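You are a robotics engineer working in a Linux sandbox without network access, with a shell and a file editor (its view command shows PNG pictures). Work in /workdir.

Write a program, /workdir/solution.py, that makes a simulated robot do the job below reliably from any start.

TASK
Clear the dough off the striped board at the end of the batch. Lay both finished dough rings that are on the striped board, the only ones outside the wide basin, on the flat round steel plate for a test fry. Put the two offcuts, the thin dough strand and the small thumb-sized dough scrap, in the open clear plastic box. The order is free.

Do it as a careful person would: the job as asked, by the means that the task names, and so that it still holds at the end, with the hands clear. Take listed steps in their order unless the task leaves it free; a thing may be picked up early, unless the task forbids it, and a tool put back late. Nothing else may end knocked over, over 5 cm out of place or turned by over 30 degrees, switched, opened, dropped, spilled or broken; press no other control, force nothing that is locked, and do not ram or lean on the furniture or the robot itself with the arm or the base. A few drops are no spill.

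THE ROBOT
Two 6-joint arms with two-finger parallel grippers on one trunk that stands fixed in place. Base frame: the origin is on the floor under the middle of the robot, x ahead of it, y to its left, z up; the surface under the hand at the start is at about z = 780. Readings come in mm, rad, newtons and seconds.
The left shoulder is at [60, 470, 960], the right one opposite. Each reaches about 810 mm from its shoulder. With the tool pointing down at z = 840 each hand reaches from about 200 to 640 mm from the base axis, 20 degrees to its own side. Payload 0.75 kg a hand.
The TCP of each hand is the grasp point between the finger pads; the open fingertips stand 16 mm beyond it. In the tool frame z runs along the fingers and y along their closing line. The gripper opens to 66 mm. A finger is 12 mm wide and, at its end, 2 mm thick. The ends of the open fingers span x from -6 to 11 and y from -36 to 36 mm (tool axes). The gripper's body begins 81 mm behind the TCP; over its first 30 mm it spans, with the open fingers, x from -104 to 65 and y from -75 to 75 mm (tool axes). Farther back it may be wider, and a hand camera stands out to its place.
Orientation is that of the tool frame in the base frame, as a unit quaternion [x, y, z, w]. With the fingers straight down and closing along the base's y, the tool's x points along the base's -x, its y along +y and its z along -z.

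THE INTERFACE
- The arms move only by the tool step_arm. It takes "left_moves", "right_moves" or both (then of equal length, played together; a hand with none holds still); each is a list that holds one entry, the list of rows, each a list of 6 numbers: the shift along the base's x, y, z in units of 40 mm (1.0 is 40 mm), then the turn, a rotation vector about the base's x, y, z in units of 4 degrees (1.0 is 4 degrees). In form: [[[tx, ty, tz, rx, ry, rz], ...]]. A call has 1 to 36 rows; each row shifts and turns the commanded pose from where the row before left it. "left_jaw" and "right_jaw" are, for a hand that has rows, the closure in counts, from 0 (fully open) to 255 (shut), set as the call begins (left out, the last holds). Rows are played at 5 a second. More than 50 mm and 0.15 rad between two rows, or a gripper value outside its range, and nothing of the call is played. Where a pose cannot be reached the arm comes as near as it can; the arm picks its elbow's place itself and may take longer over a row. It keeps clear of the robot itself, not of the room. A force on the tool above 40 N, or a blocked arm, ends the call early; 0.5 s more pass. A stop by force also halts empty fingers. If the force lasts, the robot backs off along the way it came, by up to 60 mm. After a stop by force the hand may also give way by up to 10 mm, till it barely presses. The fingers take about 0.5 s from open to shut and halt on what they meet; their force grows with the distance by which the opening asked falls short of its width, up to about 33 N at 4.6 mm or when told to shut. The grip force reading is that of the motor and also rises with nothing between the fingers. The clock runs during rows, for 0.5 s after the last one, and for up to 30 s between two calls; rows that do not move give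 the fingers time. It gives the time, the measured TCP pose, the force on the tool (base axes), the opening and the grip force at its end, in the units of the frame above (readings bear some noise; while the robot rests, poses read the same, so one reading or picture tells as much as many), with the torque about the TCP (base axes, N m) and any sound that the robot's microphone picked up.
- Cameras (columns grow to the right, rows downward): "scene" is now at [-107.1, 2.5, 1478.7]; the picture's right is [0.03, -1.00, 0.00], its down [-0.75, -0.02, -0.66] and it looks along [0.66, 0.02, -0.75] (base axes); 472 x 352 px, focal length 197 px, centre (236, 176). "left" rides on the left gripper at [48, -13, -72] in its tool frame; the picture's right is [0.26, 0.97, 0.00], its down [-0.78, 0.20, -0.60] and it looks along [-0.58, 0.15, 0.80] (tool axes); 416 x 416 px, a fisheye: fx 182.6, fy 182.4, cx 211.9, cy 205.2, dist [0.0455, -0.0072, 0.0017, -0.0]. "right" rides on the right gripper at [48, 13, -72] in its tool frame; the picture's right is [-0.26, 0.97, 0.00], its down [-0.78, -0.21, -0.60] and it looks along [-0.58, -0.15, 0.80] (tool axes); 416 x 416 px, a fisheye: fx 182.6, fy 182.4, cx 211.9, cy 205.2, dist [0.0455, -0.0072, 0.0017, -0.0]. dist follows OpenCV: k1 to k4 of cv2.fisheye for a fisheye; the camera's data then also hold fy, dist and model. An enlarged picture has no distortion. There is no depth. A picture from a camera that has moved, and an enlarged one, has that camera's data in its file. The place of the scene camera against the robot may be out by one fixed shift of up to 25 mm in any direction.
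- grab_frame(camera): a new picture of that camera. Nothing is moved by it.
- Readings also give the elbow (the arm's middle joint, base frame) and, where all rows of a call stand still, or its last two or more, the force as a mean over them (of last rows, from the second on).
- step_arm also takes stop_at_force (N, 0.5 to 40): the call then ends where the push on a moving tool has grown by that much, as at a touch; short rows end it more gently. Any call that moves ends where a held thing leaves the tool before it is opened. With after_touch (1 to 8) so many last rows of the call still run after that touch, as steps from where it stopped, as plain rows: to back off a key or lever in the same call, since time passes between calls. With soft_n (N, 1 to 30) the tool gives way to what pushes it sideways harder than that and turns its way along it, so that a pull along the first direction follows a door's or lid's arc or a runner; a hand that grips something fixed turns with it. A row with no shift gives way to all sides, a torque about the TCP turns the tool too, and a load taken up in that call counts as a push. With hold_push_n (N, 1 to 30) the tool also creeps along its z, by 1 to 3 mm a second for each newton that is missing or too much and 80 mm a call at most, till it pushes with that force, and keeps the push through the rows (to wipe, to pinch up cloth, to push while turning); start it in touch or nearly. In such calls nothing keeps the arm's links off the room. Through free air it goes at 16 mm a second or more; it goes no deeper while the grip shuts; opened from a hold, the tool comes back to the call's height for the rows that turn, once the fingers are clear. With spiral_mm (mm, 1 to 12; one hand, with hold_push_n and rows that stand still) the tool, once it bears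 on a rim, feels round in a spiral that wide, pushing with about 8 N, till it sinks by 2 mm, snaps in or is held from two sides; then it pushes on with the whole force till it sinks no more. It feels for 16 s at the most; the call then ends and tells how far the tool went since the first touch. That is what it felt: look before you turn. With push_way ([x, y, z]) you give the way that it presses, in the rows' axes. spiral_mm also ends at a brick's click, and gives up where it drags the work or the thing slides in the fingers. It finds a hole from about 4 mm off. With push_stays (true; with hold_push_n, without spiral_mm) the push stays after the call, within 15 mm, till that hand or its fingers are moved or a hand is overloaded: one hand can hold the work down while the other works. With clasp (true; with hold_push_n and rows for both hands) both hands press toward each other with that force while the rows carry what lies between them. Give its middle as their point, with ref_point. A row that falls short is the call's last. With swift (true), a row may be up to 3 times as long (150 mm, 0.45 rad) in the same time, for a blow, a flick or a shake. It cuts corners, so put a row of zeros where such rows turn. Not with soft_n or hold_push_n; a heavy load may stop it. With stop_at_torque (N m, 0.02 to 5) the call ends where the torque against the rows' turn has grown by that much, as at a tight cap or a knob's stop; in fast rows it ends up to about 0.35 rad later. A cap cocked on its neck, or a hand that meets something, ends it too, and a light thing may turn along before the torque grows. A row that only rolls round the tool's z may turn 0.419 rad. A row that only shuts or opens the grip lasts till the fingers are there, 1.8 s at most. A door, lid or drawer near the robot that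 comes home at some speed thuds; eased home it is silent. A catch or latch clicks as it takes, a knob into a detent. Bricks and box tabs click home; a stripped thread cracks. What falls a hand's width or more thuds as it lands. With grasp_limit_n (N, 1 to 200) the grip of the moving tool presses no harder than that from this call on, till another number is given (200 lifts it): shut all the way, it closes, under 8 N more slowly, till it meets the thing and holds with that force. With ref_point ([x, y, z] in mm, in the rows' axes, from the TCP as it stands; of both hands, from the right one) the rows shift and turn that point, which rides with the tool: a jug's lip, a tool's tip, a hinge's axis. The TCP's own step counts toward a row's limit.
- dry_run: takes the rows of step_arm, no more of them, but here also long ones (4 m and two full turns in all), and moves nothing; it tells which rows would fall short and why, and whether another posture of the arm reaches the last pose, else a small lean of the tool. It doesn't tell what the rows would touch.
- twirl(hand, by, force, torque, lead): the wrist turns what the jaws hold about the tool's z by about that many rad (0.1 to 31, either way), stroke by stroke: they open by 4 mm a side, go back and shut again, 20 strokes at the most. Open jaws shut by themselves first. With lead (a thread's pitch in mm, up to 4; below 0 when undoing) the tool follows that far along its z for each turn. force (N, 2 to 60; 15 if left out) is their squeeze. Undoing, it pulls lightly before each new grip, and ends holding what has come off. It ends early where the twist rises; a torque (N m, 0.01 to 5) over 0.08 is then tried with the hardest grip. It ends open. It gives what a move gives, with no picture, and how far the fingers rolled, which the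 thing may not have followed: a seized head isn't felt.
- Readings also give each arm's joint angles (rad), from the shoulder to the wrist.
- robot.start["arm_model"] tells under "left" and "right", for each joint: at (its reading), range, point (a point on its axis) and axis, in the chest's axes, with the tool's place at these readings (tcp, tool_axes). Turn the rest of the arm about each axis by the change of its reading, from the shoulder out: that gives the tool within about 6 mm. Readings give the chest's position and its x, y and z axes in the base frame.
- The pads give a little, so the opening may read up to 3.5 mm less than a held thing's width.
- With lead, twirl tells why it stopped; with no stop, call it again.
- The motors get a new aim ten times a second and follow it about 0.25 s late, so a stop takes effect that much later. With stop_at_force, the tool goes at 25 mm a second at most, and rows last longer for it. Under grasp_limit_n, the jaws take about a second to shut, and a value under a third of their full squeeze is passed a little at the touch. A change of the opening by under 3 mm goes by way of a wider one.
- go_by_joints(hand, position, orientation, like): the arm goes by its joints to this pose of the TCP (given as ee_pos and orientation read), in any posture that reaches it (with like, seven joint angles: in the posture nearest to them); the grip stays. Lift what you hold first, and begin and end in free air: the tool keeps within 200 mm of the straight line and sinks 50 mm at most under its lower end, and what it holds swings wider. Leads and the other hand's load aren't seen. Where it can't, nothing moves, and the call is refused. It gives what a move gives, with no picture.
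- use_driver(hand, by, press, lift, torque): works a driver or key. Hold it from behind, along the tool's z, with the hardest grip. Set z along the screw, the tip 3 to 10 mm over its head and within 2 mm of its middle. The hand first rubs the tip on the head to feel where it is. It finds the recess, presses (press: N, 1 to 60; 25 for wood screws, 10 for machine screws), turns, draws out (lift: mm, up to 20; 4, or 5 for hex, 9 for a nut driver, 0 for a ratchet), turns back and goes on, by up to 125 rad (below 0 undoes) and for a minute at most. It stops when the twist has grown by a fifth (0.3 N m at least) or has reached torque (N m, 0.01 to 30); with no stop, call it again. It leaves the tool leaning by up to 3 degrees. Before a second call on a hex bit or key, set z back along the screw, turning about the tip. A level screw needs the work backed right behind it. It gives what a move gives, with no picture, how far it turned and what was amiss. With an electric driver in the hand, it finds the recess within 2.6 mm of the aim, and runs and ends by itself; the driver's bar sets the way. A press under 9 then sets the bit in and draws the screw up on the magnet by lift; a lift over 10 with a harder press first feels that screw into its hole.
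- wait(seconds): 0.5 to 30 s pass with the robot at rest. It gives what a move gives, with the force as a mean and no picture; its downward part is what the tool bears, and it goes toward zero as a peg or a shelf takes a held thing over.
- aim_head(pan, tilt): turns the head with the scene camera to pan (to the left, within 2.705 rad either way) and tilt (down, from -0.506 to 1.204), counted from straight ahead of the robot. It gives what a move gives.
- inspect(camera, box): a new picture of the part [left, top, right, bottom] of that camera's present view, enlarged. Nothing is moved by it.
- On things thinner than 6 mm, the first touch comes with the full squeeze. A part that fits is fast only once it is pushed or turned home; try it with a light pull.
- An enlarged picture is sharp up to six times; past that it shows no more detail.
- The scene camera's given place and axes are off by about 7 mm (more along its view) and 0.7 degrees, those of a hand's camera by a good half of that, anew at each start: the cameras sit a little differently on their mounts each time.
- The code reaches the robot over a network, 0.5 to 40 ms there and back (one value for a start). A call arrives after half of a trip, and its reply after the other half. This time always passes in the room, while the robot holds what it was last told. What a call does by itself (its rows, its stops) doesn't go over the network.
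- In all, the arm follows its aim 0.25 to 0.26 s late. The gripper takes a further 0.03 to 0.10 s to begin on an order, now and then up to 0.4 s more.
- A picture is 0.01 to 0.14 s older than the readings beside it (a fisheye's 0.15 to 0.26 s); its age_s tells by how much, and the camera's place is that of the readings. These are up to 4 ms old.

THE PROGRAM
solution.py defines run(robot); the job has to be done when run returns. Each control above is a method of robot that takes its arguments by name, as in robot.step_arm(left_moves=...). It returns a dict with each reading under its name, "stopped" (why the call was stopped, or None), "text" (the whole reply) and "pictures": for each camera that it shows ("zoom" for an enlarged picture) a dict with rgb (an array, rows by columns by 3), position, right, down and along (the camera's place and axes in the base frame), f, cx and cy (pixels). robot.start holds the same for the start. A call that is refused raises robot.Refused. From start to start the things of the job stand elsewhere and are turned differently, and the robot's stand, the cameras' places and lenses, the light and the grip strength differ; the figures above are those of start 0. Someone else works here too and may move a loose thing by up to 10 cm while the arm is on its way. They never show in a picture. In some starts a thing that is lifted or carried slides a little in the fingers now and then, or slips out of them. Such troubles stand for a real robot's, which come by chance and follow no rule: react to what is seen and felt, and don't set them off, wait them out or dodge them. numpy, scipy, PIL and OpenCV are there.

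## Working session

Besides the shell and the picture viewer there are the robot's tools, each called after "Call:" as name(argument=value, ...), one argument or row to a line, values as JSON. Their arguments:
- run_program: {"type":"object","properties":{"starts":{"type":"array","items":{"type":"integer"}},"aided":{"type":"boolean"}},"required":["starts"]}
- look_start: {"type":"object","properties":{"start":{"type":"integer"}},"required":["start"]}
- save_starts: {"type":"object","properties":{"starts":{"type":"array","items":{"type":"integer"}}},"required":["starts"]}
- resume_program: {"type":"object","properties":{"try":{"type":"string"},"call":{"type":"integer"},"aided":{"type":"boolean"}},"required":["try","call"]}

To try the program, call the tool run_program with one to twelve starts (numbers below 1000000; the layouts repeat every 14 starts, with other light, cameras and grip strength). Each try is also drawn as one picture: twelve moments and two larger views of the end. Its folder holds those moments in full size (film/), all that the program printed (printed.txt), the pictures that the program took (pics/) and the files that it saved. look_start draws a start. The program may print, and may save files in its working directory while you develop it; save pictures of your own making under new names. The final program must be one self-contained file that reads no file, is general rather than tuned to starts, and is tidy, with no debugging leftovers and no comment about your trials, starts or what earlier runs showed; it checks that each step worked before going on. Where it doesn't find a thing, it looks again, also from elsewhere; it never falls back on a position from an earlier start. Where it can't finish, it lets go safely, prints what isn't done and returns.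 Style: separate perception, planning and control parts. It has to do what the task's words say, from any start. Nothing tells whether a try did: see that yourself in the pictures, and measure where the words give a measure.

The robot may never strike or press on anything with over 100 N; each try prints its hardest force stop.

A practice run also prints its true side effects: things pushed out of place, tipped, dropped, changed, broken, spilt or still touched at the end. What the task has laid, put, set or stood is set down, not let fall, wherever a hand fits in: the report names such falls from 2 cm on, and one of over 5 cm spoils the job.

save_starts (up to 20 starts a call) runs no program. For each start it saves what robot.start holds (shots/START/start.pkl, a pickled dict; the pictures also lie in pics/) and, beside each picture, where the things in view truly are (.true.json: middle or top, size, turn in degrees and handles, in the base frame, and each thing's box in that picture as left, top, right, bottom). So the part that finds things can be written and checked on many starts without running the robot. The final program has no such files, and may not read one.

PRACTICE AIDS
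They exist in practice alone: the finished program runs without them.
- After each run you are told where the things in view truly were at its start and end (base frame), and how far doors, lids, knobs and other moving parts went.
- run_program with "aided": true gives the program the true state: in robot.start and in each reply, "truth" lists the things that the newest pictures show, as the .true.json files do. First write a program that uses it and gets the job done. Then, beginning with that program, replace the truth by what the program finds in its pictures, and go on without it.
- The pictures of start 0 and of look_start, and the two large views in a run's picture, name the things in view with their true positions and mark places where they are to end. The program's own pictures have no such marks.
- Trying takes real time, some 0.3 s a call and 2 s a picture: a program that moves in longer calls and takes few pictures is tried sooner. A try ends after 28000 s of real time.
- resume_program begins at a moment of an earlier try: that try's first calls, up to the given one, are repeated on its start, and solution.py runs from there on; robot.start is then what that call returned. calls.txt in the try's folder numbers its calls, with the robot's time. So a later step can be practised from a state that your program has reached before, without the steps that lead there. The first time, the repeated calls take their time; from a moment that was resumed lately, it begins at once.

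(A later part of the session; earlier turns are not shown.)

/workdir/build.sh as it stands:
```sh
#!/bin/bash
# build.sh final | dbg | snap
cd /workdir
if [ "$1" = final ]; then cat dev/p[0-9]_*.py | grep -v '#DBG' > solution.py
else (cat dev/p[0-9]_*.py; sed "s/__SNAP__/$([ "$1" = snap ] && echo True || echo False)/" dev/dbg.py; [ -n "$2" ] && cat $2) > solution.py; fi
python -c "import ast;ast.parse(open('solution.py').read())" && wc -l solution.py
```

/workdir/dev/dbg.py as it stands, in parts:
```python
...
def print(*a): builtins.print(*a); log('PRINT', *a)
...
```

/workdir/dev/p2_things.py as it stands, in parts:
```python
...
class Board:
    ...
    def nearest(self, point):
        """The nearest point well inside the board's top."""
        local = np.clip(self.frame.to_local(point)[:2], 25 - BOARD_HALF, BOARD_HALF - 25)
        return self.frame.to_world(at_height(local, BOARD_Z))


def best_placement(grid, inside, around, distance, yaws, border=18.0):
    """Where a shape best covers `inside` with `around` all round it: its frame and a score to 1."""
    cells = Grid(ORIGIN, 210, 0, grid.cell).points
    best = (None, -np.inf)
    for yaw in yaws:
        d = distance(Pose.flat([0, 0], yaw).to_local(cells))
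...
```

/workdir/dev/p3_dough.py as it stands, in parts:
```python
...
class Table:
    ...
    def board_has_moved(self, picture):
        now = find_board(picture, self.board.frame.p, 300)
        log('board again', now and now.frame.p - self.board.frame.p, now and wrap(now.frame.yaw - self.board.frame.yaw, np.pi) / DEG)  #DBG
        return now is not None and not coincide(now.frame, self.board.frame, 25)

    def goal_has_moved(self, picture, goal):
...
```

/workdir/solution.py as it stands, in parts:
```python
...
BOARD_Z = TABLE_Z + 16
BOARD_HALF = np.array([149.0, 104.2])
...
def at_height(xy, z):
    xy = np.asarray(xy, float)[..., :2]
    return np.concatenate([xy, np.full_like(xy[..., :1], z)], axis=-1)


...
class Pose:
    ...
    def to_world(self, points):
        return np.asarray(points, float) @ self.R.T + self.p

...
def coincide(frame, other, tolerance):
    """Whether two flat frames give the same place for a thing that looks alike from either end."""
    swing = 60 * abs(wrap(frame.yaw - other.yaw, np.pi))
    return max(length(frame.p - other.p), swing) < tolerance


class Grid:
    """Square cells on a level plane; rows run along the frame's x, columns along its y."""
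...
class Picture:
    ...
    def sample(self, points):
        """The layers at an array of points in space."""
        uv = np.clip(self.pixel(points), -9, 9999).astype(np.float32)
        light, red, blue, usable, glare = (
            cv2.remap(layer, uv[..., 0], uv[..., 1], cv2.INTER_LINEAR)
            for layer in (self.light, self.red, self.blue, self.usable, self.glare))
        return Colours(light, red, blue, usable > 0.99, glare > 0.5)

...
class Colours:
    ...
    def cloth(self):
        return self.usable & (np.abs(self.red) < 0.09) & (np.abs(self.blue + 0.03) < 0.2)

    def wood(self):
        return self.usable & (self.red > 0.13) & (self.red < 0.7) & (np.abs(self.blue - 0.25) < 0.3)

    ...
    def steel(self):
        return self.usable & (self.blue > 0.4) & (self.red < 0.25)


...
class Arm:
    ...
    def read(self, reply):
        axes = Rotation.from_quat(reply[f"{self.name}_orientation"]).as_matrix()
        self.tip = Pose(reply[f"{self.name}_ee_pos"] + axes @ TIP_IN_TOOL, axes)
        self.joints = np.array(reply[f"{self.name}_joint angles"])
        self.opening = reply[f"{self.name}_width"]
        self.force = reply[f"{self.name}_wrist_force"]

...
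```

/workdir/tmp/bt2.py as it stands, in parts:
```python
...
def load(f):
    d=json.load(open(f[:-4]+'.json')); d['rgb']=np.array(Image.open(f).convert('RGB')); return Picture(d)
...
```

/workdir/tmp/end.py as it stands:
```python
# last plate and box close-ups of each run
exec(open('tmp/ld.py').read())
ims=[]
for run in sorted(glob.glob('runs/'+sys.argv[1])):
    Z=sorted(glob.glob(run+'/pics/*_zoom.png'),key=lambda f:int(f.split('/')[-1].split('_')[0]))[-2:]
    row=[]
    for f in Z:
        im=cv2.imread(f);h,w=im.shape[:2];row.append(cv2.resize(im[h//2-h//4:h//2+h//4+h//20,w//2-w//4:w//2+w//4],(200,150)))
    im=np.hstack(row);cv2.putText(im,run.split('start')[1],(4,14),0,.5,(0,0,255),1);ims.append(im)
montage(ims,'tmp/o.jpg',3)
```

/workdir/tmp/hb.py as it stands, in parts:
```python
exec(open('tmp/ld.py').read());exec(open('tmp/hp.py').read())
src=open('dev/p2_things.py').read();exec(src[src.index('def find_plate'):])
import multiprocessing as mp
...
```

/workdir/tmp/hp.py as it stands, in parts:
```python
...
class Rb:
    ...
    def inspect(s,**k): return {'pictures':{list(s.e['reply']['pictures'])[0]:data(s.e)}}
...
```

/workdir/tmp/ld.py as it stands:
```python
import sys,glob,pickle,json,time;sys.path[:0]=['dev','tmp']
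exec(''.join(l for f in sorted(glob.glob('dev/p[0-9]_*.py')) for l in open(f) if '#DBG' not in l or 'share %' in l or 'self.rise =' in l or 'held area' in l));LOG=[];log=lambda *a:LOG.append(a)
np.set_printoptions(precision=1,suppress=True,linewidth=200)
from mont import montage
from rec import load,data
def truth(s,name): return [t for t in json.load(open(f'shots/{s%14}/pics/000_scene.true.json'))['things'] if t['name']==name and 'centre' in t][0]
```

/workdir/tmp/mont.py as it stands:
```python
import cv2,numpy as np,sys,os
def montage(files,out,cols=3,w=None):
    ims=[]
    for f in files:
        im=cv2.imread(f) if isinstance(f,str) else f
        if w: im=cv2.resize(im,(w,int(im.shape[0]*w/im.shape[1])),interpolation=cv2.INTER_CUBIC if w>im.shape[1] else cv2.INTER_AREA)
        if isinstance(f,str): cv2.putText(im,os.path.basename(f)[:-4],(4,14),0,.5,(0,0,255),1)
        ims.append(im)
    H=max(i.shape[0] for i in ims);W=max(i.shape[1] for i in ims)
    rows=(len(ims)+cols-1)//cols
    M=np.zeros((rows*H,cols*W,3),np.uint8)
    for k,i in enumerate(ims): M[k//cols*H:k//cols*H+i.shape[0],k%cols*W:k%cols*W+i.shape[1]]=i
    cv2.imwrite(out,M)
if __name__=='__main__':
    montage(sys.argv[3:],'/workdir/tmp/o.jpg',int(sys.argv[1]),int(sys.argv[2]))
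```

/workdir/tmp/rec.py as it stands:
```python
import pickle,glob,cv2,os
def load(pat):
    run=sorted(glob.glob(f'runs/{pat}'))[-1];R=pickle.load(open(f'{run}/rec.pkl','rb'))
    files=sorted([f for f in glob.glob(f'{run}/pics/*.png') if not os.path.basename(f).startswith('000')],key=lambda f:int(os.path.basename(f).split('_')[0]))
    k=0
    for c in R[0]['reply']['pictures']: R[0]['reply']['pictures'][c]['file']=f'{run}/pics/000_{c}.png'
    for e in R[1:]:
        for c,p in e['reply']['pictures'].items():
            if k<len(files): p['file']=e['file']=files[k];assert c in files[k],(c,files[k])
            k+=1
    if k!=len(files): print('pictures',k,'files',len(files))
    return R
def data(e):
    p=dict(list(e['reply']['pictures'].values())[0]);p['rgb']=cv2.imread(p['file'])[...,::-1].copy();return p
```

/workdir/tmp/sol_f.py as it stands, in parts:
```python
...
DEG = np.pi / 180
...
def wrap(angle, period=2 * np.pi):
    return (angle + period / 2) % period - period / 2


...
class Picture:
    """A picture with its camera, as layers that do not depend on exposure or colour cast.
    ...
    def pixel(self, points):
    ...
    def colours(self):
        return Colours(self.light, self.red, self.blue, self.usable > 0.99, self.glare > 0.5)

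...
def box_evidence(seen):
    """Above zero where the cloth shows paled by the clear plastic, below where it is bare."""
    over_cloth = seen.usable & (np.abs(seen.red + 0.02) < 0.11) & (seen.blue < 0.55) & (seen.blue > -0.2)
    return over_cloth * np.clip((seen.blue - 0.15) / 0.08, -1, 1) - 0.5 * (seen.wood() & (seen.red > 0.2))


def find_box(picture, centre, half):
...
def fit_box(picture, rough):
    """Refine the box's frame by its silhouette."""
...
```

```bash
cd /workdir && rm -rf tmp/bak62 && cp -r dev tmp/bak62 && python - <<'E'
def sub(f,a,b):
    s=open(f).read(); assert s.count(a)==1,(f,a,s.count(a)); open(f,'w').write(s.replace(a,b))
sub('dev/p2_things.py','''        return self.frame.to_world(at_height(local, BOARD_Z))

''','''        return self.frame.to_world(at_height(local, BOARD_Z))

    def evidence(self, picture):
        """The share of the board's place that shows wood, less the share that shows bare cloth."""
        seen = picture.sample(Grid(self.frame, BOARD_HALF - 5, BOARD_Z, 5.0).points)
        return (seen.wood() & ~seen.steel()).mean() - seen.cloth().mean()

''')
sub('dev/p3_dough.py','''        return now is not None and not coincide(now.frame, self.board.frame, 25)
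''','''        return (now is not None and not coincide(now.frame, self.board.frame, 25)
                and now.evidence(picture) > self.board.evidence(picture))
''')
E
./build.sh final; awk 'length>108' solution.py; grep -n -i 'log(\|snap(\|DBG\|truth\|open(\|\.tag\|\.rise\b' solution.py; python -m pyflakes solution.py 2>&1 | head
```

```text
1526 solution.py
163:    r, g, b = np.moveaxis(np.log(rgb), -1, 0)
187:        excess = np.median((light + blue)[cloth | glare]) - own_blue - np.log(261)
python3.13: No module named pyflakes
```

Call:
run_program(
  starts=[3000,3001,3002,3003,3004,3005,3006],
)

```text
start 3000: the program ran to its end; ended at 247 s after 224 calls; force stops 0; side effects: none; picture: runs/063_start3000/film.png
truly, at the start (base frame, mm): steel plate top [350.0, 220.0, 784.0], turned -90.0 degrees; dough ring middle [430.0, 60.0, 798.0]; dough strand middle [491.0, -90.0, 798.0]; food box middle [264.0, -160.0, 810.0], turned 109.0 degrees; dough scrap middle [448.0, -171.0, 804.0]; striped board middle [490.0, -57.0, 788.0], turned -90.0 degrees; steel plate middle [350.0, 220.0, 792.0], turned -90.0 degrees; dough lump middle [730.0, -162.0, 812.0]
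truly, at the end (base frame, mm): dough ring middle [330.0, 228.0, 786.0]; steel plate top [349.0, 221.0, 784.0], turned -90.0 degrees; dough ring middle [387.0, 223.0, 786.0]; dough strand middle [258.0, -180.0, 787.0]; food box middle [264.0, -160.0, 810.0], turned 109.0 degrees; dough scrap middle [257.0, -140.0, 793.0]; pail lid middle [550.0, 470.0, 1048.0], turned -90.0 degrees; pail handle middle [486.0, 552.0, 982.0], turned to -0.0 degrees (shut 0.0, open 200.0); steel plate middle [349.0, 221.0, 792.0], turned -90.0 degrees; lid middle [350.0, -520.0, 798.0], turned -90.0 degrees; white pail middle [550.0, 470.0, 916.0], turned -90.0 degrees; hanging ring middle [487.0, 105.0, 785.0], turned to -0.4 degrees (shut -1.0, open 100.0)
truly, parts that move: pail handle turns from 0 (shut) to 200 (open) degrees: -0 at the start, -0 to -0 on the way, -0 at the end; hanging ring turns from -1 (shut) to 100 (open) degrees: -0.4 at the start, -0.4 to -0.4 on the way, -0.4 at the end
Setback: the ring is not in the fingers

start 3001: the program ran to its end; ended at 218 s after 193 calls; force stops 0; side effects: none; picture: runs/063_start3001/film.png
truly, at the start (base frame, mm): steel plate top [400.0, 220.0, 784.0], turned -90.0 degrees; dough ring middle [480.0, 60.0, 798.0]; dough strand middle [541.0, -90.0, 798.0]; food box middle [362.0, -204.0, 810.0], turned -89.0 degrees; dough scrap middle [498.0, -171.0, 804.0]; steel plate middle [400.0, 220.0, 792.0], turned -90.0 degrees; striped board middle [540.0, -57.0, 788.0], turned -90.0 degrees
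truly, at the end (base frame, mm): dough ring middle [379.0, 230.0, 786.0]; steel plate top [400.0, 220.0, 784.0], turned -90.0 degrees; dough ring middle [441.0, 217.0, 786.0]; dough strand middle [355.0, -206.0, 786.0]; food box middle [362.0, -204.0, 810.0], turned -89.0 degrees; dough scrap middle [364.0, -185.0, 793.0]; steel plate middle [400.0, 220.0, 792.0], turned -90.0 degrees; pail lid middle [600.0, 470.0, 1048.0], turned -90.0 degrees; lid middle [400.0, -520.0, 798.0], turned -90.0 degrees; white pail middle [600.0, 470.0, 916.0], turned -90.0 degrees
truly, parts that move: pail handle turns from 0 (shut) to 200 (open) degrees: -0 at the start, -0 to -0 on the way, -0 at the end; hanging ring turns from -1 (shut) to 100 (open) degrees: -0.4 at the start, -0.4 to -0.4 on the way, -0.4 at the end

start 3002: the program ran to its end; ended at 218 s after 195 calls; force stops 0; side effects: none; picture: runs/063_start3002/film.png
truly, at the start (base frame, mm): dough ring middle [510.0, 60.0, 798.0]; steel plate top [350.0, 220.0, 784.0], turned -90.0 degrees; dough ring middle [430.0, 60.0, 798.0]; dough strand middle [491.0, -90.0, 798.0]; food box middle [264.0, -194.0, 810.0], turned -84.0 degrees; dough scrap middle [448.0, -171.0, 804.0]; steel plate middle [350.0, 220.0, 792.0], turned -90.0 degrees; striped board middle [490.0, -57.0, 788.0], turned -90.0 degrees; pail lid middle [550.0, 470.0, 1048.0], turned -90.0 degrees; white pail middle [550.0, 470.0, 916.0], turned -90.0 degrees; pail handle middle [486.0, 552.0, 982.0], turned to -0.0 degrees (shut 0.0, open 200.0)
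truly, at the end (base frame, mm): dough ring middle [324.0, 231.0, 786.0]; steel plate top [349.0, 221.0, 784.0], turned -90.0 degrees; dough ring middle [373.0, 200.0, 786.0]; dough strand middle [261.0, -215.0, 787.0]; food box middle [264.0, -194.0, 810.0], turned -84.0 degrees; dough scrap middle [268.0, -171.0, 793.0]; pail lid middle [550.0, 470.0, 1048.0], turned -90.0 degrees; pail handle middle [486.0, 552.0, 982.0], turned to -0.0 degrees (shut 0.0, open 200.0); steel plate middle [349.0, 221.0, 792.0], turned -90.0 degrees; lid middle [350.0, -520.0, 798.0], turned -90.0 degrees; white pail middle [550.0, 470.0, 916.0], turned -90.0 degrees; hanging ring middle [487.0, 105.0, 785.0], turned to -0.4 degrees (shut -1.0, open 100.0)
truly, parts that move: pail handle turns from 0 (shut) to 200 (open) degrees: -0 at the start, -0 to -0 on the way, -0 at the end; hanging ring turns from -1 (shut) to 100 (open) degrees: -0.4 at the start, -0.4 to -0.4 on the way, -0.4 at the end

start 3003: the program ran to its end; ended at 219 s after 190 calls; force stops 0; side effects: none; picture: runs/063_start3003/film.png
truly, at the start (base frame, mm): dough ring middle [510.0, 60.0, 798.0]; steel plate top [350.0, 220.0, 784.0], turned -90.0 degrees; dough ring middle [430.0, 60.0, 798.0]; dough strand middle [491.0, -90.0, 798.0]; food box middle [276.0, -220.0, 810.0], turned -109.0 degrees; dough scrap middle [448.0, -171.0, 804.0]; steel plate middle [350.0, 220.0, 792.0], turned -90.0 degrees; striped board middle [490.0, -57.0, 788.0], turned -90.0 degrees; pail lid middle [550.0, 470.0, 1048.0], turned -90.0 degrees; white pail middle [550.0, 470.0, 916.0], turned -90.0 degrees
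truly, at the end (base frame, mm): dough ring middle [321.0, 229.0, 786.0]; steel plate top [350.0, 220.0, 784.0], turned -90.0 degrees; dough ring middle [372.0, 206.0, 786.0]; dough strand middle [264.0, -245.0, 789.0]; food box middle [276.0, -220.0, 810.0], turned -109.0 degrees; dough scrap middle [287.0, -204.0, 794.0]; pail lid middle [550.0, 470.0, 1048.0], turned -90.0 degrees; pail handle middle [486.0, 552.0, 982.0], turned to -0.0 degrees (shut 0.0, open 200.0); steel plate middle [350.0, 220.0, 792.0], turned -90.0 degrees; lid middle [350.0, -520.0, 798.0], turned -90.0 degrees; white pail middle [550.0, 470.0, 916.0], turned -90.0 degrees; hanging ring middle [487.0, 105.0, 785.0], turned to -0.4 degrees (shut -1.0, open 100.0)
truly, parts that move: pail handle turns from 0 (shut) to 200 (open) degrees: -0 at the start, -0 to -0 on the way, -0 at the end; hanging ring turns from -1 (shut) to 100 (open) degrees: -0.4 at the start, -0.4 to -0.4 on the way, -0.4 at the end

start 3004: the program ran to its end; ended at 259 s after 228 calls; force stops 0; side effects: none; picture: runs/063_start3004/film.png
truly, at the start (base frame, mm): dough ring middle [510.0, 60.0, 798.0]; steel plate top [350.0, 220.0, 784.0], turned -90.0 degrees; dough ring middle [430.0, 60.0, 798.0]; dough strand middle [491.0, -90.0, 798.0]; food box middle [264.0, -142.0, 810.0], turned -86.0 degrees; dough scrap middle [448.0, -171.0, 804.0]; steel plate middle [350.0, 220.0, 792.0], turned -90.0 degrees; pail lid middle [550.0, 470.0, 1048.0], turned -90.0 degrees; white pail middle [550.0, 470.0, 916.0], turned -90.0 degrees; striped board middle [490.0, -57.0, 788.0], turned -90.0 degrees; pail handle middle [486.0, 552.0, 982.0], turned to -0.0 degrees (shut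 0.0, open 200.0); small steel dish middle [724.0, 350.0, 869.0], turned -90.0 degrees; small steel tin lid middle [723.0, 355.0, 846.0], turned -90.0 degrees
truly, at the end (base frame, mm): dough ring middle [320.0, 225.0, 786.0]; steel plate top [350.0, 220.0, 784.0], turned -90.0 degrees; dough ring middle [372.0, 200.0, 786.0]; dough strand middle [259.0, -157.0, 787.0]; food box middle [264.0, -142.0, 810.0], turned -86.0 degrees; dough scrap middle [263.0, -125.0, 794.0]; pail lid middle [550.0, 470.0, 1048.0], turned -90.0 degrees; pail handle middle [486.0, 552.0, 982.0], turned to -0.0 degrees (shut 0.0, open 200.0); steel plate middle [350.0, 220.0, 792.0], turned -90.0 degrees; lid middle [350.0, -520.0, 798.0], turned -90.0 degrees; white pail middle [550.0, 470.0, 916.0], turned -90.0 degrees; hanging ring middle [487.0, 105.0, 785.0], turned to -0.4 degrees (shut -1.0, open 100.0)
truly, parts that move: pail handle turns from 0 (shut) to 200 (open) degrees: -0 at the start, -0 to -0 on the way, -0 at the end; hanging ring turns from -1 (shut) to 100 (open) degrees: -0.4 at the start, -0.4 to -0.4 on the way, -0.4 at the end
Setback: the ring is not in the fingers

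start 3005: the program ran to its end; ended at 245 s after 208 calls; force stops 0; side effects: none; picture: runs/063_start3005/film.png
truly, at the start (base frame, mm): steel plate top [350.0, 220.0, 784.0], turned -90.0 degrees; dough ring middle [430.0, 60.0, 798.0]; dough strand middle [491.0, -90.0, 798.0]; food box middle [263.0, -140.0, 810.0], turned 98.0 degrees; dough scrap middle [448.0, -171.0, 804.0]; steel plate middle [350.0, 220.0, 792.0], turned -90.0 degrees; pail lid middle [550.0, 470.0, 1048.0], turned -90.0 degrees; white pail middle [550.0, 470.0, 916.0], turned -90.0 degrees; pail handle middle [486.0, 552.0, 982.0], turned to -0.0 degrees (shut 0.0, open 200.0); striped board middle [490.0, -57.0, 788.0], turned -90.0 degrees; small steel dish middle [724.0, 350.0, 869.0], turned -90.0 degrees; small steel tin lid middle [723.0, 355.0, 846.0], turned -90.0 degrees; small steel tin middle [723.0, 355.0, 815.0], turned -90.0 degrees
truly, at the end (base frame, mm): dough ring middle [325.0, 226.0, 786.0]; steel plate top [350.0, 220.0, 784.0], turned -90.0 degrees; dough ring middle [382.0, 218.0, 786.0]; dough strand middle [255.0, -158.0, 786.0]; food box middle [263.0, -138.0, 810.0], turned 98.0 degrees; dough scrap middle [260.0, -120.0, 793.0]; pail lid middle [550.0, 470.0, 1048.0], turned -90.0 degrees; pail handle middle [486.0, 552.0, 982.0], turned to -0.0 degrees (shut 0.0, open 200.0); steel plate middle [350.0, 220.0, 792.0], turned -90.0 degrees; lid middle [350.0, -520.0, 798.0], turned -90.0 degrees; white pail middle [550.0, 470.0, 916.0], turned -90.0 degrees; hanging ring middle [487.0, 105.0, 785.0], turned to -0.4 degrees (shut -1.0, open 100.0)
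truly, parts that move: pail handle turns from 0 (shut) to 200 (open) degrees: -0 at the start, -0 to -0 on the way, -0 at the end; hanging ring turns from -1 (shut) to 100 (open) degrees: -0.4 at the start, -0.4 to -0.4 on the way, -0.4 at the end
Freeing dough that clings to the right hand.

start 3006: the program ran to its end; ended at 391 s after 360 calls; force stops 0; side effects: none; picture: runs/063_start3006/film.png
truly, at the start (base frame, mm): dough ring middle [510.0, 60.0, 798.0]; steel plate top [350.0, 220.0, 784.0], turned -90.0 degrees; dough ring middle [430.0, 60.0, 798.0]; dough strand middle [491.0, -90.0, 798.0]; food box middle [285.0, -7.0, 810.0], turned 178.0 degrees; dough scrap middle [448.0, -171.0, 804.0]; pail lid middle [551.0, 469.0, 1048.0], turned -90.0 degrees; pail handle middle [486.0, 552.0, 982.0], turned to -0.0 degrees (shut 0.0, open 200.0); white pail middle [551.0, 469.0, 916.0], turned -90.0 degrees; striped board middle [490.0, -57.0, 788.0], turned -90.0 degrees; steel plate middle [350.0, 220.0, 792.0], turned -90.0 degrees; small steel dish middle [724.0, 350.0, 869.0], turned -90.0 degrees; small steel tin lid middle [723.0, 354.0, 846.0], turned -90.0 degrees; bottle cap middle [290.0, 750.0, 1028.0], turned -90.0 degrees
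truly, at the end (base frame, mm): dough ring middle [321.0, 226.0, 786.0]; steel plate top [349.0, 220.0, 784.0], turned -90.0 degrees; dough ring middle [377.0, 220.0, 786.0]; dough strand middle [267.0, -5.0, 789.0]; food box middle [284.0, -7.0, 810.0], turned 178.0 degrees; dough scrap middle [295.0, -4.0, 793.0]; pail lid middle [551.0, 469.0, 1048.0], turned -90.0 degrees; pail handle middle [486.0, 552.0, 982.0], turned to -0.0 degrees (shut 0.0, open 200.0); steel plate middle [349.0, 220.0, 792.0], turned -90.0 degrees; white pail middle [551.0, 469.0, 916.0], turned -90.0 degrees; lid middle [350.0, -520.0, 798.0], turned -90.0 degrees; bottle cap middle [290.0, 750.0, 1028.0], turned -90.0 degrees; hanging ring middle [487.0, 105.0, 785.0], turned to -0.4 degrees (shut -1.0, open 100.0)
truly, parts that move: pail handle turns from 0 (shut) to 200 (open) degrees: -0 at the start, -0 to -0 on the way, -0 at the end; hanging ring turns from -1 (shut) to 100 (open) degrees: -0.4 at the start, -0.4 to -0.4 on the way, -0.4 at the end
Setback: the ring is not in the fingers
Setback: the box does not stay in place
Freeing dough that clings to the right hand.
Freeing dough that clings to the right hand.
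```

```bash
cd /workdir && python tmp/end.py '063*'; cat tmp/v3.py
```

```text
# close-ups of the hand cameras in a final-build run
exec(open('tmp/ld.py').read())
run=glob.glob('runs/'+sys.argv[1])[0];ims=[]
F=sorted(glob.glob(run+'/pics/*.png'),key=lambda f:int(f.split('/')[-1].split('_')[0]))
hand=lambda f:'zoom' in f and json.load(open(f[:-3]+'json'))['position'][2]<1100
for k,f in enumerate(F[:-1]):
    if 'scene' in f and hand(F[k+1]) and 'zoom' not in F[k-1] and 'scene' not in F[k-1]:
        for g in (F[k-1],F[k+1]):
            im=cv2.imread(g)
            if 'zoom' not in g: im=im[105:255,140:290]
            im=cv2.resize(im,(240,240),interpolation=cv2.INTER_CUBIC);cv2.putText(im,g.split('/')[-1][:-4],(4,16),0,.6,(0,0,255),1);ims.append(im)
montage(ims[int(sys.argv[2]):int(sys.argv[3])],'tmp/o.jpg',6)
```

View /workdir/tmp/o.jpg

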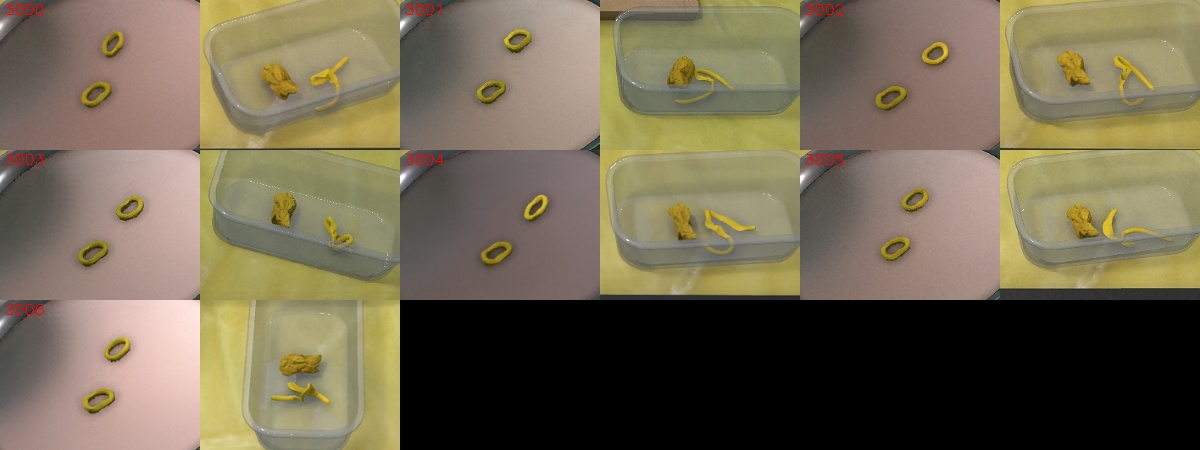

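```bash
cd /workdir && cat > tmp/v4.py <<'E'
exec(open('tmp/ld.py').read())
ims=[]
for r in sys.argv[1:]:
    run=glob.glob('runs/'+r)[0];n=0
    F=sorted(glob.glob(run+'/pics/*.png'),key=lambda f:int(f.split('/')[-1].split('_')[0]))
    hand=lambda f:'zoom' in f and json.load(open(f[:-3]+'json'))['position'][2]<1100
    for k,f in enumerate(F[:-1]):
        if n<3 and 'scene' in f and hand(F[k+1]) and 'zoom' not in F[k-1] and 'scene' not in F[k-1]:
            n+=1
            for g in (F[k-1],F[k+1]):
                im=cv2.imread(g)
                if 'zoom' not in g: im=im[105:255,140:290]
                im=cv2.resize(im,(200,200),interpolation=cv2.INTER_CUBIC);cv2.putText(im,run[-4:]+' '+g.split('/')[-1][:-4],(4,16),0,.5,(0,0,255),1);ims.append(im)
montage(ims,'tmp/o.jpg',6)
E
python tmp/v4.py 063_start3000 063_start3004 063_start3006; sed -n 28,52p runs/063_start3000/calls.txt | cut -c1-230
```

```text
28 35.7 s step_arm
29 36.4 s step_arm
30 37.1 s step_arm
31 37.9 s step_arm
32 38.6 s step_arm
33 39.3 s step_arm
34 40.0 s step_arm
35 41.5 s step_arm
36 42.8 s step_arm
37 44.7 s step_arm
38 46.2 s step_arm
39 46.2 s inspect
40 51.4 s step_arm
41 51.4 s inspect
42 51.4 s grab_frame
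43 53.0 s step_arm
44 53.0 s grab_frame
45 54.1 s step_arm
46 55.1 s step_arm
47 55.8 s step_arm
48 56.5 s step_arm
49 57.2 s step_arm
50 57.9 s step_arm
51 58.6 s step_arm
52 59.3 s step_arm
```

View /workdir/tmp/o.jpg

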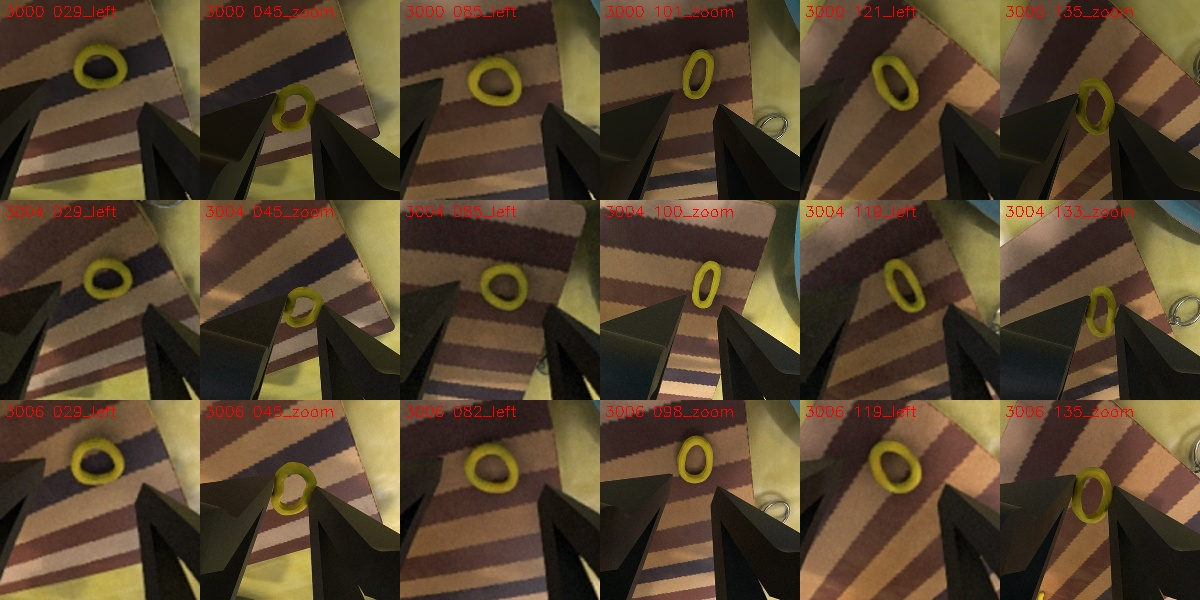

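```bash
cd /workdir && ./build.sh dbg
```

```text
1596 solution.py
```

Call:
run_program(
  starts=[3000,3004,3006],
)

```text
start 3000: the program ran to its end; ended at 231 s after 211 calls; force stops 0; side effects: none; picture: runs/064_start3000/film.png
truly, at the start (base frame, mm): steel plate top [350.0, 220.0, 784.0], turned -90.0 degrees; dough ring middle [430.0, 60.0, 798.0]; dough strand middle [491.0, -90.0, 798.0]; food box middle [264.0, -160.0, 810.0], turned 109.0 degrees; dough scrap middle [448.0, -171.0, 804.0]; striped board middle [490.0, -57.0, 788.0], turned -90.0 degrees; steel plate middle [350.0, 220.0, 792.0], turned -90.0 degrees; dough lump middle [730.0, -162.0, 812.0]
truly, at the end (base frame, mm): dough ring middle [322.0, 225.0, 786.0]; steel plate top [349.0, 221.0, 784.0], turned -90.0 degrees; dough ring middle [383.0, 223.0, 786.0]; dough strand middle [267.0, -199.0, 786.0]; food box middle [264.0, -160.0, 810.0], turned 109.0 degrees; dough scrap middle [258.0, -138.0, 793.0]; pail lid middle [550.0, 470.0, 1048.0], turned -90.0 degrees; pail handle middle [486.0, 552.0, 982.0], turned to -0.0 degrees (shut 0.0, open 200.0); steel plate middle [349.0, 221.0, 792.0], turned -90.0 degrees; lid middle [350.0, -520.0, 798.0], turned -90.0 degrees; white pail middle [550.0, 470.0, 916.0], turned -90.0 degrees; hanging ring middle [487.0, 105.0, 785.0], turned to -0.4 degrees (shut -1.0, open 100.0)
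truly, parts that move: pail handle turns from 0 (shut) to 200 (open) degrees: -0 at the start, -0 to -0 on the way, -0 at the end; hanging ring turns from -1 (shut) to 100 (open) degrees: -0.4 at the start, -0.4 to -0.4 on the way, -0.4 at the end
Freeing dough that clings to the right hand.

start 3004: the program ran to its end; ended at 219 s after 193 calls; force stops 0; side effects: none; picture: runs/064_start3004/film.png
truly, at the start (base frame, mm): dough ring middle [510.0, 60.0, 798.0]; steel plate top [350.0, 220.0, 784.0], turned -90.0 degrees; dough ring middle [430.0, 60.0, 798.0]; dough strand middle [491.0, -90.0, 798.0]; food box middle [264.0, -142.0, 810.0], turned -86.0 degrees; dough scrap middle [448.0, -171.0, 804.0]; steel plate middle [350.0, 220.0, 792.0], turned -90.0 degrees; pail lid middle [550.0, 470.0, 1048.0], turned -90.0 degrees; white pail middle [550.0, 470.0, 916.0], turned -90.0 degrees; striped board middle [490.0, -57.0, 788.0], turned -90.0 degrees; pail handle middle [486.0, 552.0, 982.0], turned to -0.0 degrees (shut 0.0, open 200.0); small steel dish middle [724.0, 350.0, 869.0], turned -90.0 degrees; small steel tin lid middle [723.0, 355.0, 846.0], turned -90.0 degrees
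truly, at the end (base frame, mm): dough ring middle [323.0, 224.0, 786.0]; steel plate top [349.0, 221.0, 784.0], turned -90.0 degrees; dough ring middle [374.0, 221.0, 786.0]; dough strand middle [262.0, -159.0, 787.0]; food box middle [264.0, -142.0, 810.0], turned -86.0 degrees; dough scrap middle [265.0, -119.0, 794.0]; pail lid middle [550.0, 470.0, 1048.0], turned -90.0 degrees; pail handle middle [486.0, 552.0, 982.0], turned to -0.0 degrees (shut 0.0, open 200.0); steel plate middle [349.0, 221.0, 792.0], turned -90.0 degrees; lid middle [350.0, -520.0, 798.0], turned -90.0 degrees; white pail middle [550.0, 470.0, 916.0], turned -90.0 degrees
truly, parts that move: pail handle turns from 0 (shut) to 200 (open) degrees: -0 at the start, -0 to -0 on the way, -0 at the end; hanging ring turns from -1 (shut) to 100 (open) degrees: -0.4 at the start, -0.4 to -0.4 on the way, -0.4 at the end

start 3006: the program ran to its end; ended at 235 s after 219 calls; force stops 0; side effects: none; picture: runs/064_start3006/film.png
truly, at the start (base frame, mm): dough ring middle [510.0, 60.0, 798.0]; steel plate top [350.0, 220.0, 784.0], turned -90.0 degrees; dough ring middle [430.0, 60.0, 798.0]; dough strand middle [491.0, -90.0, 798.0]; food box middle [285.0, -7.0, 810.0], turned 178.0 degrees; dough scrap middle [448.0, -171.0, 804.0]; pail lid middle [551.0, 469.0, 1048.0], turned -90.0 degrees; pail handle middle [486.0, 552.0, 982.0], turned to -0.0 degrees (shut 0.0, open 200.0); white pail middle [551.0, 469.0, 916.0], turned -90.0 degrees; striped board middle [490.0, -57.0, 788.0], turned -90.0 degrees; steel plate middle [350.0, 220.0, 792.0], turned -90.0 degrees; small steel dish middle [724.0, 350.0, 869.0], turned -90.0 degrees; small steel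 tin lid middle [723.0, 354.0, 846.0], turned -90.0 degrees; bottle cap middle [290.0, 750.0, 1028.0], turned -90.0 degrees
truly, at the end (base frame, mm): dough ring middle [323.0, 226.0, 786.0]; steel plate top [350.0, 220.0, 784.0], turned -90.0 degrees; dough ring middle [379.0, 218.0, 786.0]; dough strand middle [282.0, 1.0, 786.0]; food box middle [285.0, -7.0, 810.0], turned 178.0 degrees; dough scrap middle [287.0, -3.0, 793.0]; pail lid middle [551.0, 469.0, 1048.0], turned -90.0 degrees; pail handle middle [486.0, 552.0, 982.0], turned to -0.0 degrees (shut 0.0, open 200.0); steel plate middle [350.0, 220.0, 792.0], turned -90.0 degrees; lid middle [350.0, -520.0, 798.0], turned -90.0 degrees; white pail middle [551.0, 469.0, 916.0], turned -90.0 degrees; bottle cap middle [290.0, 750.0, 1028.0], turned -90.0 degrees; hanging ring middle [487.0, 105.0, 785.0], turned to -0.4 degrees (shut -1.0, open 100.0)
truly, parts that move: pail handle turns from 0 (shut) to 200 (open) degrees: -0 at the start, -0 to -0 on the way, -0 at the end; hanging ring turns from -1 (shut) to 100 (open) degrees: -0.4 at the start, -0.4 to -0.4 on the way, -0.4 at the end
```

```bash
cd /workdir && for s in 3000 3004 3006; do echo $s; sed -n 68,92p runs/063_start$s/calls.txt | awk '{printf "%s:%s:%s ", $1,$2,substr($4,1,4)}'; echo; done; grep -h -A0 "jaws\|at grasp\|=====" runs/064_start3000/log.txt | head -14 | cut -c1-150; cat tmp/mkres.py; cat runs/063_start3000/pics/101_zoom.json
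```

```text
3000
68:78.2:step 69:78.2:grab 70:80.5:step 71:80.6:grab 72:81.8:step 73:81.8:grab 74:82.0:grab 75:83.4:step 76:84.1:step 77:84.8:step 78:85.5:step 79:86.2:step 80:86.9:step 81:87.7:step 82:88.4:step 83:89.9:step 84:91.2:step 85:92.5:step 86:94.2:step 87:94.2:insp 88:97.9:step 89:97.9:insp 90:97.9:insp 91:99.7:step 92:103.0:step 
3004
68:79.4:step 69:79.4:grab 70:82.3:step 71:82.3:grab 72:83.5:step 73:83.6:grab 74:83.9:grab 75:85.0:step 76:85.8:step 77:86.5:step 78:87.3:step 79:88.0:step 80:88.8:step 81:89.5:step 82:91.0:step 83:92.4:step 84:93.9:step 85:95.3:step 86:95.3:insp 87:98.9:step 88:99.0:insp 89:99.0:insp 90:100.8:step 91:104.1:step 92:104.2:grab 
3006
68:78.0:grab 69:79.5:step 70:79.5:grab 71:80.7:step 72:80.8:grab 73:81.0:grab 74:82.1:step 75:82.9:step 76:83.6:step 77:84.3:step 78:85.0:step 79:85.8:step 80:86.5:step 81:87.2:step 82:88.8:step 83:90.1:step 84:91.8:step 85:93.4:step 86:93.4:insp 87:97.2:step 88:97.2:insp 89:97.2:insp 90:99.0:step 91:102.3:step 92:102.3:grab 
===== ring left [502.7  76.9 796. ] yaw -52 lean 11 w 22.9
--
at grasp [ 0.6 -0.1 -0.1] width 22.2
--
  jaws 200 26.1 25.9 [503.6  76.3 797.3] [-10.4, 8.0, 2.3]
  jaws 200 22.3 21.8 [502.9  75.4 797.4] [-13.0, 12.0, 1.3]
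  jaws 200 18.5 18.1 [503.   75.9 797.8] [-19.5, 15.4, 1.3]
--
  jaws 200 36.1 36.3 [316.2 241.3 789.6] [3.2, -2.4, -8.1]
--
===== ring left [423.   76.2 796. ] yaw -37 lean 1 w 23.7
--
at grasp [ 0.6 -1.1  0.3] width 24.2
--
# mkres.py RUN BODYFILE -> builds solution.py for a resume; body defines trial(robot)
import sys,pickle,glob,os
R=pickle.load(open(sorted(glob.glob('runs/'+sys.argv[1]))[-1]+'/rec.pkl','rb'))
open('tmp/extra.py','w').write('''
MODEL=%r
def run(robot):
    st=dict(robot.wait(seconds=0.5)); st['arm_model']=MODEL
    st['pictures']={c:robot.grab_frame(camera=c)['pictures'][c] for c in SIDE}
    rr=Recorder(robot); rr.start=st
    try: trial(rr)
    finally: pickle.dump(REC, open('rec.pkl', 'wb'))
'''%(R[0]['reply']['arm_model'],)+open(sys.argv[2]).read())
os.system('./build.sh dbg tmp/extra.py')
{"position": [389.5, 70.3, 922.4], "right": [0.1627, 0.9859, -0.039], "down": [0.805, -0.1098, 0.583], "along": [0.5705, -0.1263, -0.8115], "f": 435.9, "cx": 198.2, "cy": 283.2, "age_s": 0.169}
```

```bash
cd /workdir && cat > solution.py <<'E'
def run(robot):
    s=robot.start
    print({k:s.get(k) for k in ('left_width','left_finger_force','left_ee_pos','left_wrist_force','stopped')})
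    robot.inspect(camera='left',box=[140,105,290,255])
E
```

```text
(no output)
```

Call:
resume_program(
  try="063_start3000",
  call=85,
)

```text
start 3000: the program ran to its end; ended at 92 s after 1 calls; force stops 0; side effects: board is still touched; picture: runs/065_start3000/film.png
truly, at the start (base frame, mm): steel plate top [350.0, 220.0, 784.0], turned -90.0 degrees; dough ring middle [430.0, 60.0, 798.0]; dough strand middle [491.0, -90.0, 798.0]; food box middle [264.0, -160.0, 810.0], turned 109.0 degrees; dough scrap middle [448.0, -171.0, 804.0]; striped board middle [490.0, -57.0, 788.0], turned -90.0 degrees; steel plate middle [350.0, 220.0, 792.0], turned -90.0 degrees; dough lump middle [730.0, -162.0, 812.0]
truly, at the end (base frame, mm): dough ring middle [331.0, 228.0, 786.0]; steel plate top [350.0, 221.0, 784.0], turned -90.0 degrees; dough ring middle [429.0, 59.0, 798.0]; dough strand middle [491.0, -90.0, 798.0]; food box middle [264.0, -160.0, 810.0], turned 109.0 degrees; dough scrap middle [448.0, -171.0, 804.0]; hanging ring middle [487.0, 105.0, 785.0], turned to -0.4 degrees (shut -1.0, open 100.0); striped board middle [490.0, -57.0, 788.0], turned -90.0 degrees; steel plate middle [350.0, 221.0, 792.0], turned -90.0 degrees; lid middle [350.0, -520.0, 798.0], turned -90.0 degrees; dough lump middle [730.0, -162.0, 812.0]; steel mixing bowl middle [735.0, -202.0, 821.0], turned -90.0 degrees; small steel tin middle [723.0, 355.0, 815.0], turned -90.0 degrees; small steel dish middle [724.0, 350.0, 869.0], turned -90.0 degrees; small steel tin lid middle [723.0, 355.0, 846.0], turned -90.0 degrees; white pail middle [550.0, 470.0, 916.0], turned -90.0 degrees
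truly, parts that move: pail handle turns from 0 (shut) to 200 (open) degrees: -0 at the start, -0 to -0 on the way, -0 at the end; hanging ring turns from -1 (shut) to 100 (open) degrees: -0.4 at the start, -0.4 to -0.4 on the way, -0.4 at the end
{'left_width': 20.7, 'left_finger_force': 0.1, 'left_ee_pos': [434.2, 61.5, 815.1], 'left_wrist_force': [-0.4, -0.5, 2.0], 'stopped': None}
```

Call:
resume_program(
  try="063_start3000",
  call=84,
)

```text
start 3000: the program ran to its end; ended at 91 s after 1 calls; force stops 0; side effects: board is still touched; ring is still touched; picture: runs/066_start3000/film.png
truly, at the start (base frame, mm): steel plate top [350.0, 220.0, 784.0], turned -90.0 degrees; dough ring middle [430.0, 60.0, 798.0]; dough strand middle [491.0, -90.0, 798.0]; food box middle [264.0, -160.0, 810.0], turned 109.0 degrees; dough scrap middle [448.0, -171.0, 804.0]; striped board middle [490.0, -57.0, 788.0], turned -90.0 degrees; steel plate middle [350.0, 220.0, 792.0], turned -90.0 degrees; dough lump middle [730.0, -162.0, 812.0]
truly, at the end (base frame, mm): dough ring middle [331.0, 228.0, 786.0]; steel plate top [350.0, 221.0, 784.0], turned -90.0 degrees; dough ring middle [430.0, 60.0, 798.0]; dough strand middle [491.0, -90.0, 798.0]; food box middle [264.0, -160.0, 810.0], turned 109.0 degrees; dough scrap middle [448.0, -171.0, 804.0]; hanging ring middle [487.0, 105.0, 785.0], turned to -0.4 degrees (shut -1.0, open 100.0); striped board middle [490.0, -57.0, 788.0], turned -90.0 degrees; steel plate middle [350.0, 221.0, 792.0], turned -90.0 degrees; lid middle [350.0, -520.0, 798.0], turned -90.0 degrees; dough lump middle [730.0, -162.0, 812.0]; steel mixing bowl middle [735.0, -202.0, 821.0], turned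 -90.0 degrees; small steel tin middle [723.0, 355.0, 815.0], turned -90.0 degrees; small steel dish middle [724.0, 350.0, 869.0], turned -90.0 degrees; small steel tin lid middle [723.0, 355.0, 846.0], turned -90.0 degrees; white pail middle [550.0, 470.0, 916.0], turned -90.0 degrees
truly, parts that move: pail handle turns from 0 (shut) to 200 (open) degrees: -0 at the start, -0 to -0 on the way, -0 at the end; hanging ring turns from -1 (shut) to 100 (open) degrees: -0.4 at the start, -0.4 to -0.4 on the way, -0.4 at the end
{'left_width': 24.4, 'left_finger_force': 0.4, 'left_ee_pos': [434.4, 61.6, 815.1], 'left_wrist_force': [-0.4, -0.5, 2.0], 'stopped': None}
```

Call:
resume_program(
  try="063_start3006",
  call=84,
)

```text
start 3006: the program ran to its end; ended at 92 s after 1 calls; force stops 0; side effects: board is still touched; ring is still touched; picture: runs/067_start3006/film.png
truly, at the start (base frame, mm): dough ring middle [510.0, 60.0, 798.0]; steel plate top [350.0, 220.0, 784.0], turned -90.0 degrees; dough ring middle [430.0, 60.0, 798.0]; dough strand middle [491.0, -90.0, 798.0]; food box middle [285.0, -7.0, 810.0], turned 178.0 degrees; dough scrap middle [448.0, -171.0, 804.0]; pail lid middle [551.0, 469.0, 1048.0], turned -90.0 degrees; pail handle middle [486.0, 552.0, 982.0], turned to -0.0 degrees (shut 0.0, open 200.0); white pail middle [551.0, 469.0, 916.0], turned -90.0 degrees; striped board middle [490.0, -57.0, 788.0], turned -90.0 degrees; steel plate middle [350.0, 220.0, 792.0], turned -90.0 degrees; small steel dish middle [724.0, 350.0, 869.0], turned -90.0 degrees; small steel tin lid middle [723.0, 354.0, 846.0], turned -90.0 degrees; bottle cap middle [290.0, 750.0, 1028.0], turned -90.0 degrees
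truly, at the end (base frame, mm): dough ring middle [322.0, 226.0, 786.0]; steel plate top [350.0, 220.0, 784.0], turned -90.0 degrees; dough ring middle [429.0, 59.0, 798.0]; dough strand middle [491.0, -90.0, 798.0]; food box middle [285.0, -7.0, 810.0], turned 178.0 degrees; dough scrap middle [448.0, -171.0, 804.0]; striped board middle [490.0, -57.0, 788.0], turned -90.0 degrees; steel plate middle [350.0, 220.0, 792.0], turned -90.0 degrees; lid middle [350.0, -520.0, 798.0], turned -90.0 degrees; dough lump middle [730.0, -162.0, 812.0]; steel mixing bowl middle [735.0, -202.0, 821.0], turned -90.0 degrees; small steel tin middle [723.0, 354.0, 815.0], turned -90.0 degrees; small steel dish middle [724.0, 350.0, 869.0], turned -90.0 degrees; small steel tin lid middle [723.0, 354.0, 846.0], turned -90.0 degrees; white pail middle [551.0, 469.0, 916.0], turned -90.0 degrees
truly, parts that move: pail handle turns from 0 (shut) to 200 (open) degrees: -0 at the start, -0 to -0 on the way, -0 at the end
{'left_width': 20.2, 'left_finger_force': 0.0, 'left_ee_pos': [431.7, 60.9, 816.9], 'left_wrist_force': [-2.0, 1.6, 3.2], 'stopped': None}
```

```bash
cd /workdir && ./build.sh final; python - <<'E'
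import sys; sys.argv=['']
exec(open('tmp/ld.py').read())
ims=[cv2.resize(cv2.imread(sorted(glob.glob('runs/%s*/pics/*zoom.png'%r))[-1]),(360,360)) for r in ('066','065','067')]
montage(ims,'tmp/o.jpg',3)
E
```

```text
1526 solution.py
```

View /workdir/tmp/o.jpg

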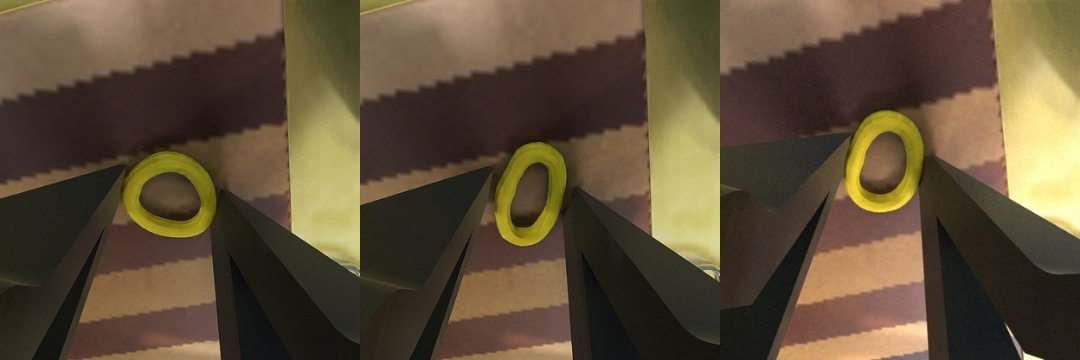

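```bash
cd /workdir && cat tmp/ld.py | head -30; cat > tmp/bx.py <<'E'
import sys,glob,json,numpy as np
sys.path.insert(0,'.')
from solution import *
from PIL import Image
def load(f):
    d=json.load(open(f[:-4]+'.json')); d['rgb']=np.array(Image.open(f).convert('RGB')); return Picture(d)
fs=sorted(glob.glob('runs/063_start3006/pics/*_scene.png'))[1:]
b=find_box(load(fs[0]),[420,0],[400,700]); print(b.p,b.yaw/DEG)
ims=[]
for f in fs:
    p=load(f); n=fit_box(p,b)
    if not coincide(n,b,5):
        print(f[-13:-10],(n.p-b.p).round(1),round(wrap(n.yaw-b.yaw,np.pi)/DEG))
        u,v=p.pixel(at_height(b.p,810)).astype(int)
        im=cv2.resize(cv2.imread(f)[v-35:v+35,u-35:u+35],(280,280),interpolation=cv2.INTER_CUBIC);cv2.putText(im,f[-13:-10],(4,16),0,.6,(0,0,255),1)
        e=box_evidence(p.colours())[v-35:v+35,u-35:u+35]
        ims.append(np.vstack([im,cv2.resize(np.uint8(np.clip(127+127*e,0,255)),(280,280),interpolation=0)[...,None].repeat(3,2)]))
cv2.imwrite('tmp/o.jpg',np.hstack(ims[::max(len(ims)//4,1)][:4]))
E
python tmp/bx.py
```

```text
import sys,glob,pickle,json,time;sys.path[:0]=['dev','tmp']
exec(''.join(l for f in sorted(glob.glob('dev/p[0-9]_*.py')) for l in open(f) if '#DBG' not in l or 'share %' in l or 'self.rise =' in l or 'held area' in l));LOG=[];log=lambda *a:LOG.append(a)
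np.set_printoptions(precision=1,suppress=True,linewidth=200)
from mont import montage
from rec import load,data
def truth(s,name): return [t for t in json.load(open(f'shots/{s%14}/pics/000_scene.true.json'))['things'] if t['name']==name and 'centre' in t][0]
[276.35163476 -10.36864505   0.        ] -1.9491672883945452
189 [-5.2  0.2  0. ] 0
191 [-30.5   2.5   0. ] -3
193 [-36.    2.8   0. ] -5
195 [-5.6  0.2  0. ] 0
200 [-25.5   1.7   0. ] -2
202 [-29.2   1.9   0. ] -4
204 [-36.9   2.6   0. ] -5
206 [-8.   0.2  0. ] -1
211 [-25.1   1.7   0. ] -3
213 [-6.7 -1.3  0. ] -2
215 [-25.5   1.1   0. ] -4
221 [-25.3   1.7   0. ] -2
223 [-32.7   2.4   0. ] -4
225 [-25.9   2.    0. ] -2
283 [-6.   0.2  0. ] 0
285 [-28.    2.3   0. ] -3
287 [-5.1  0.2  0. ] 0
292 [-7.9  0.2  0. ] 0
294 [-25.   2.   0.] -3
296 [-25.4   1.7   0. ] -2
301 [-30.    2.4   0. ] -3
303 [-40.8   3.1   0. ] -5
305 [-32.3   2.6   0. ] -4
311 [-7.9  0.1  0. ] 0
313 [-28.5   1.9   0. ] -4
315 [-35.9   2.8   0. ] -5
369 [-6.8  0.3  0. ] 0
371 [-5.8  0.2  0. ] 0
373 [-7.5  0.4  0. ] 0
```

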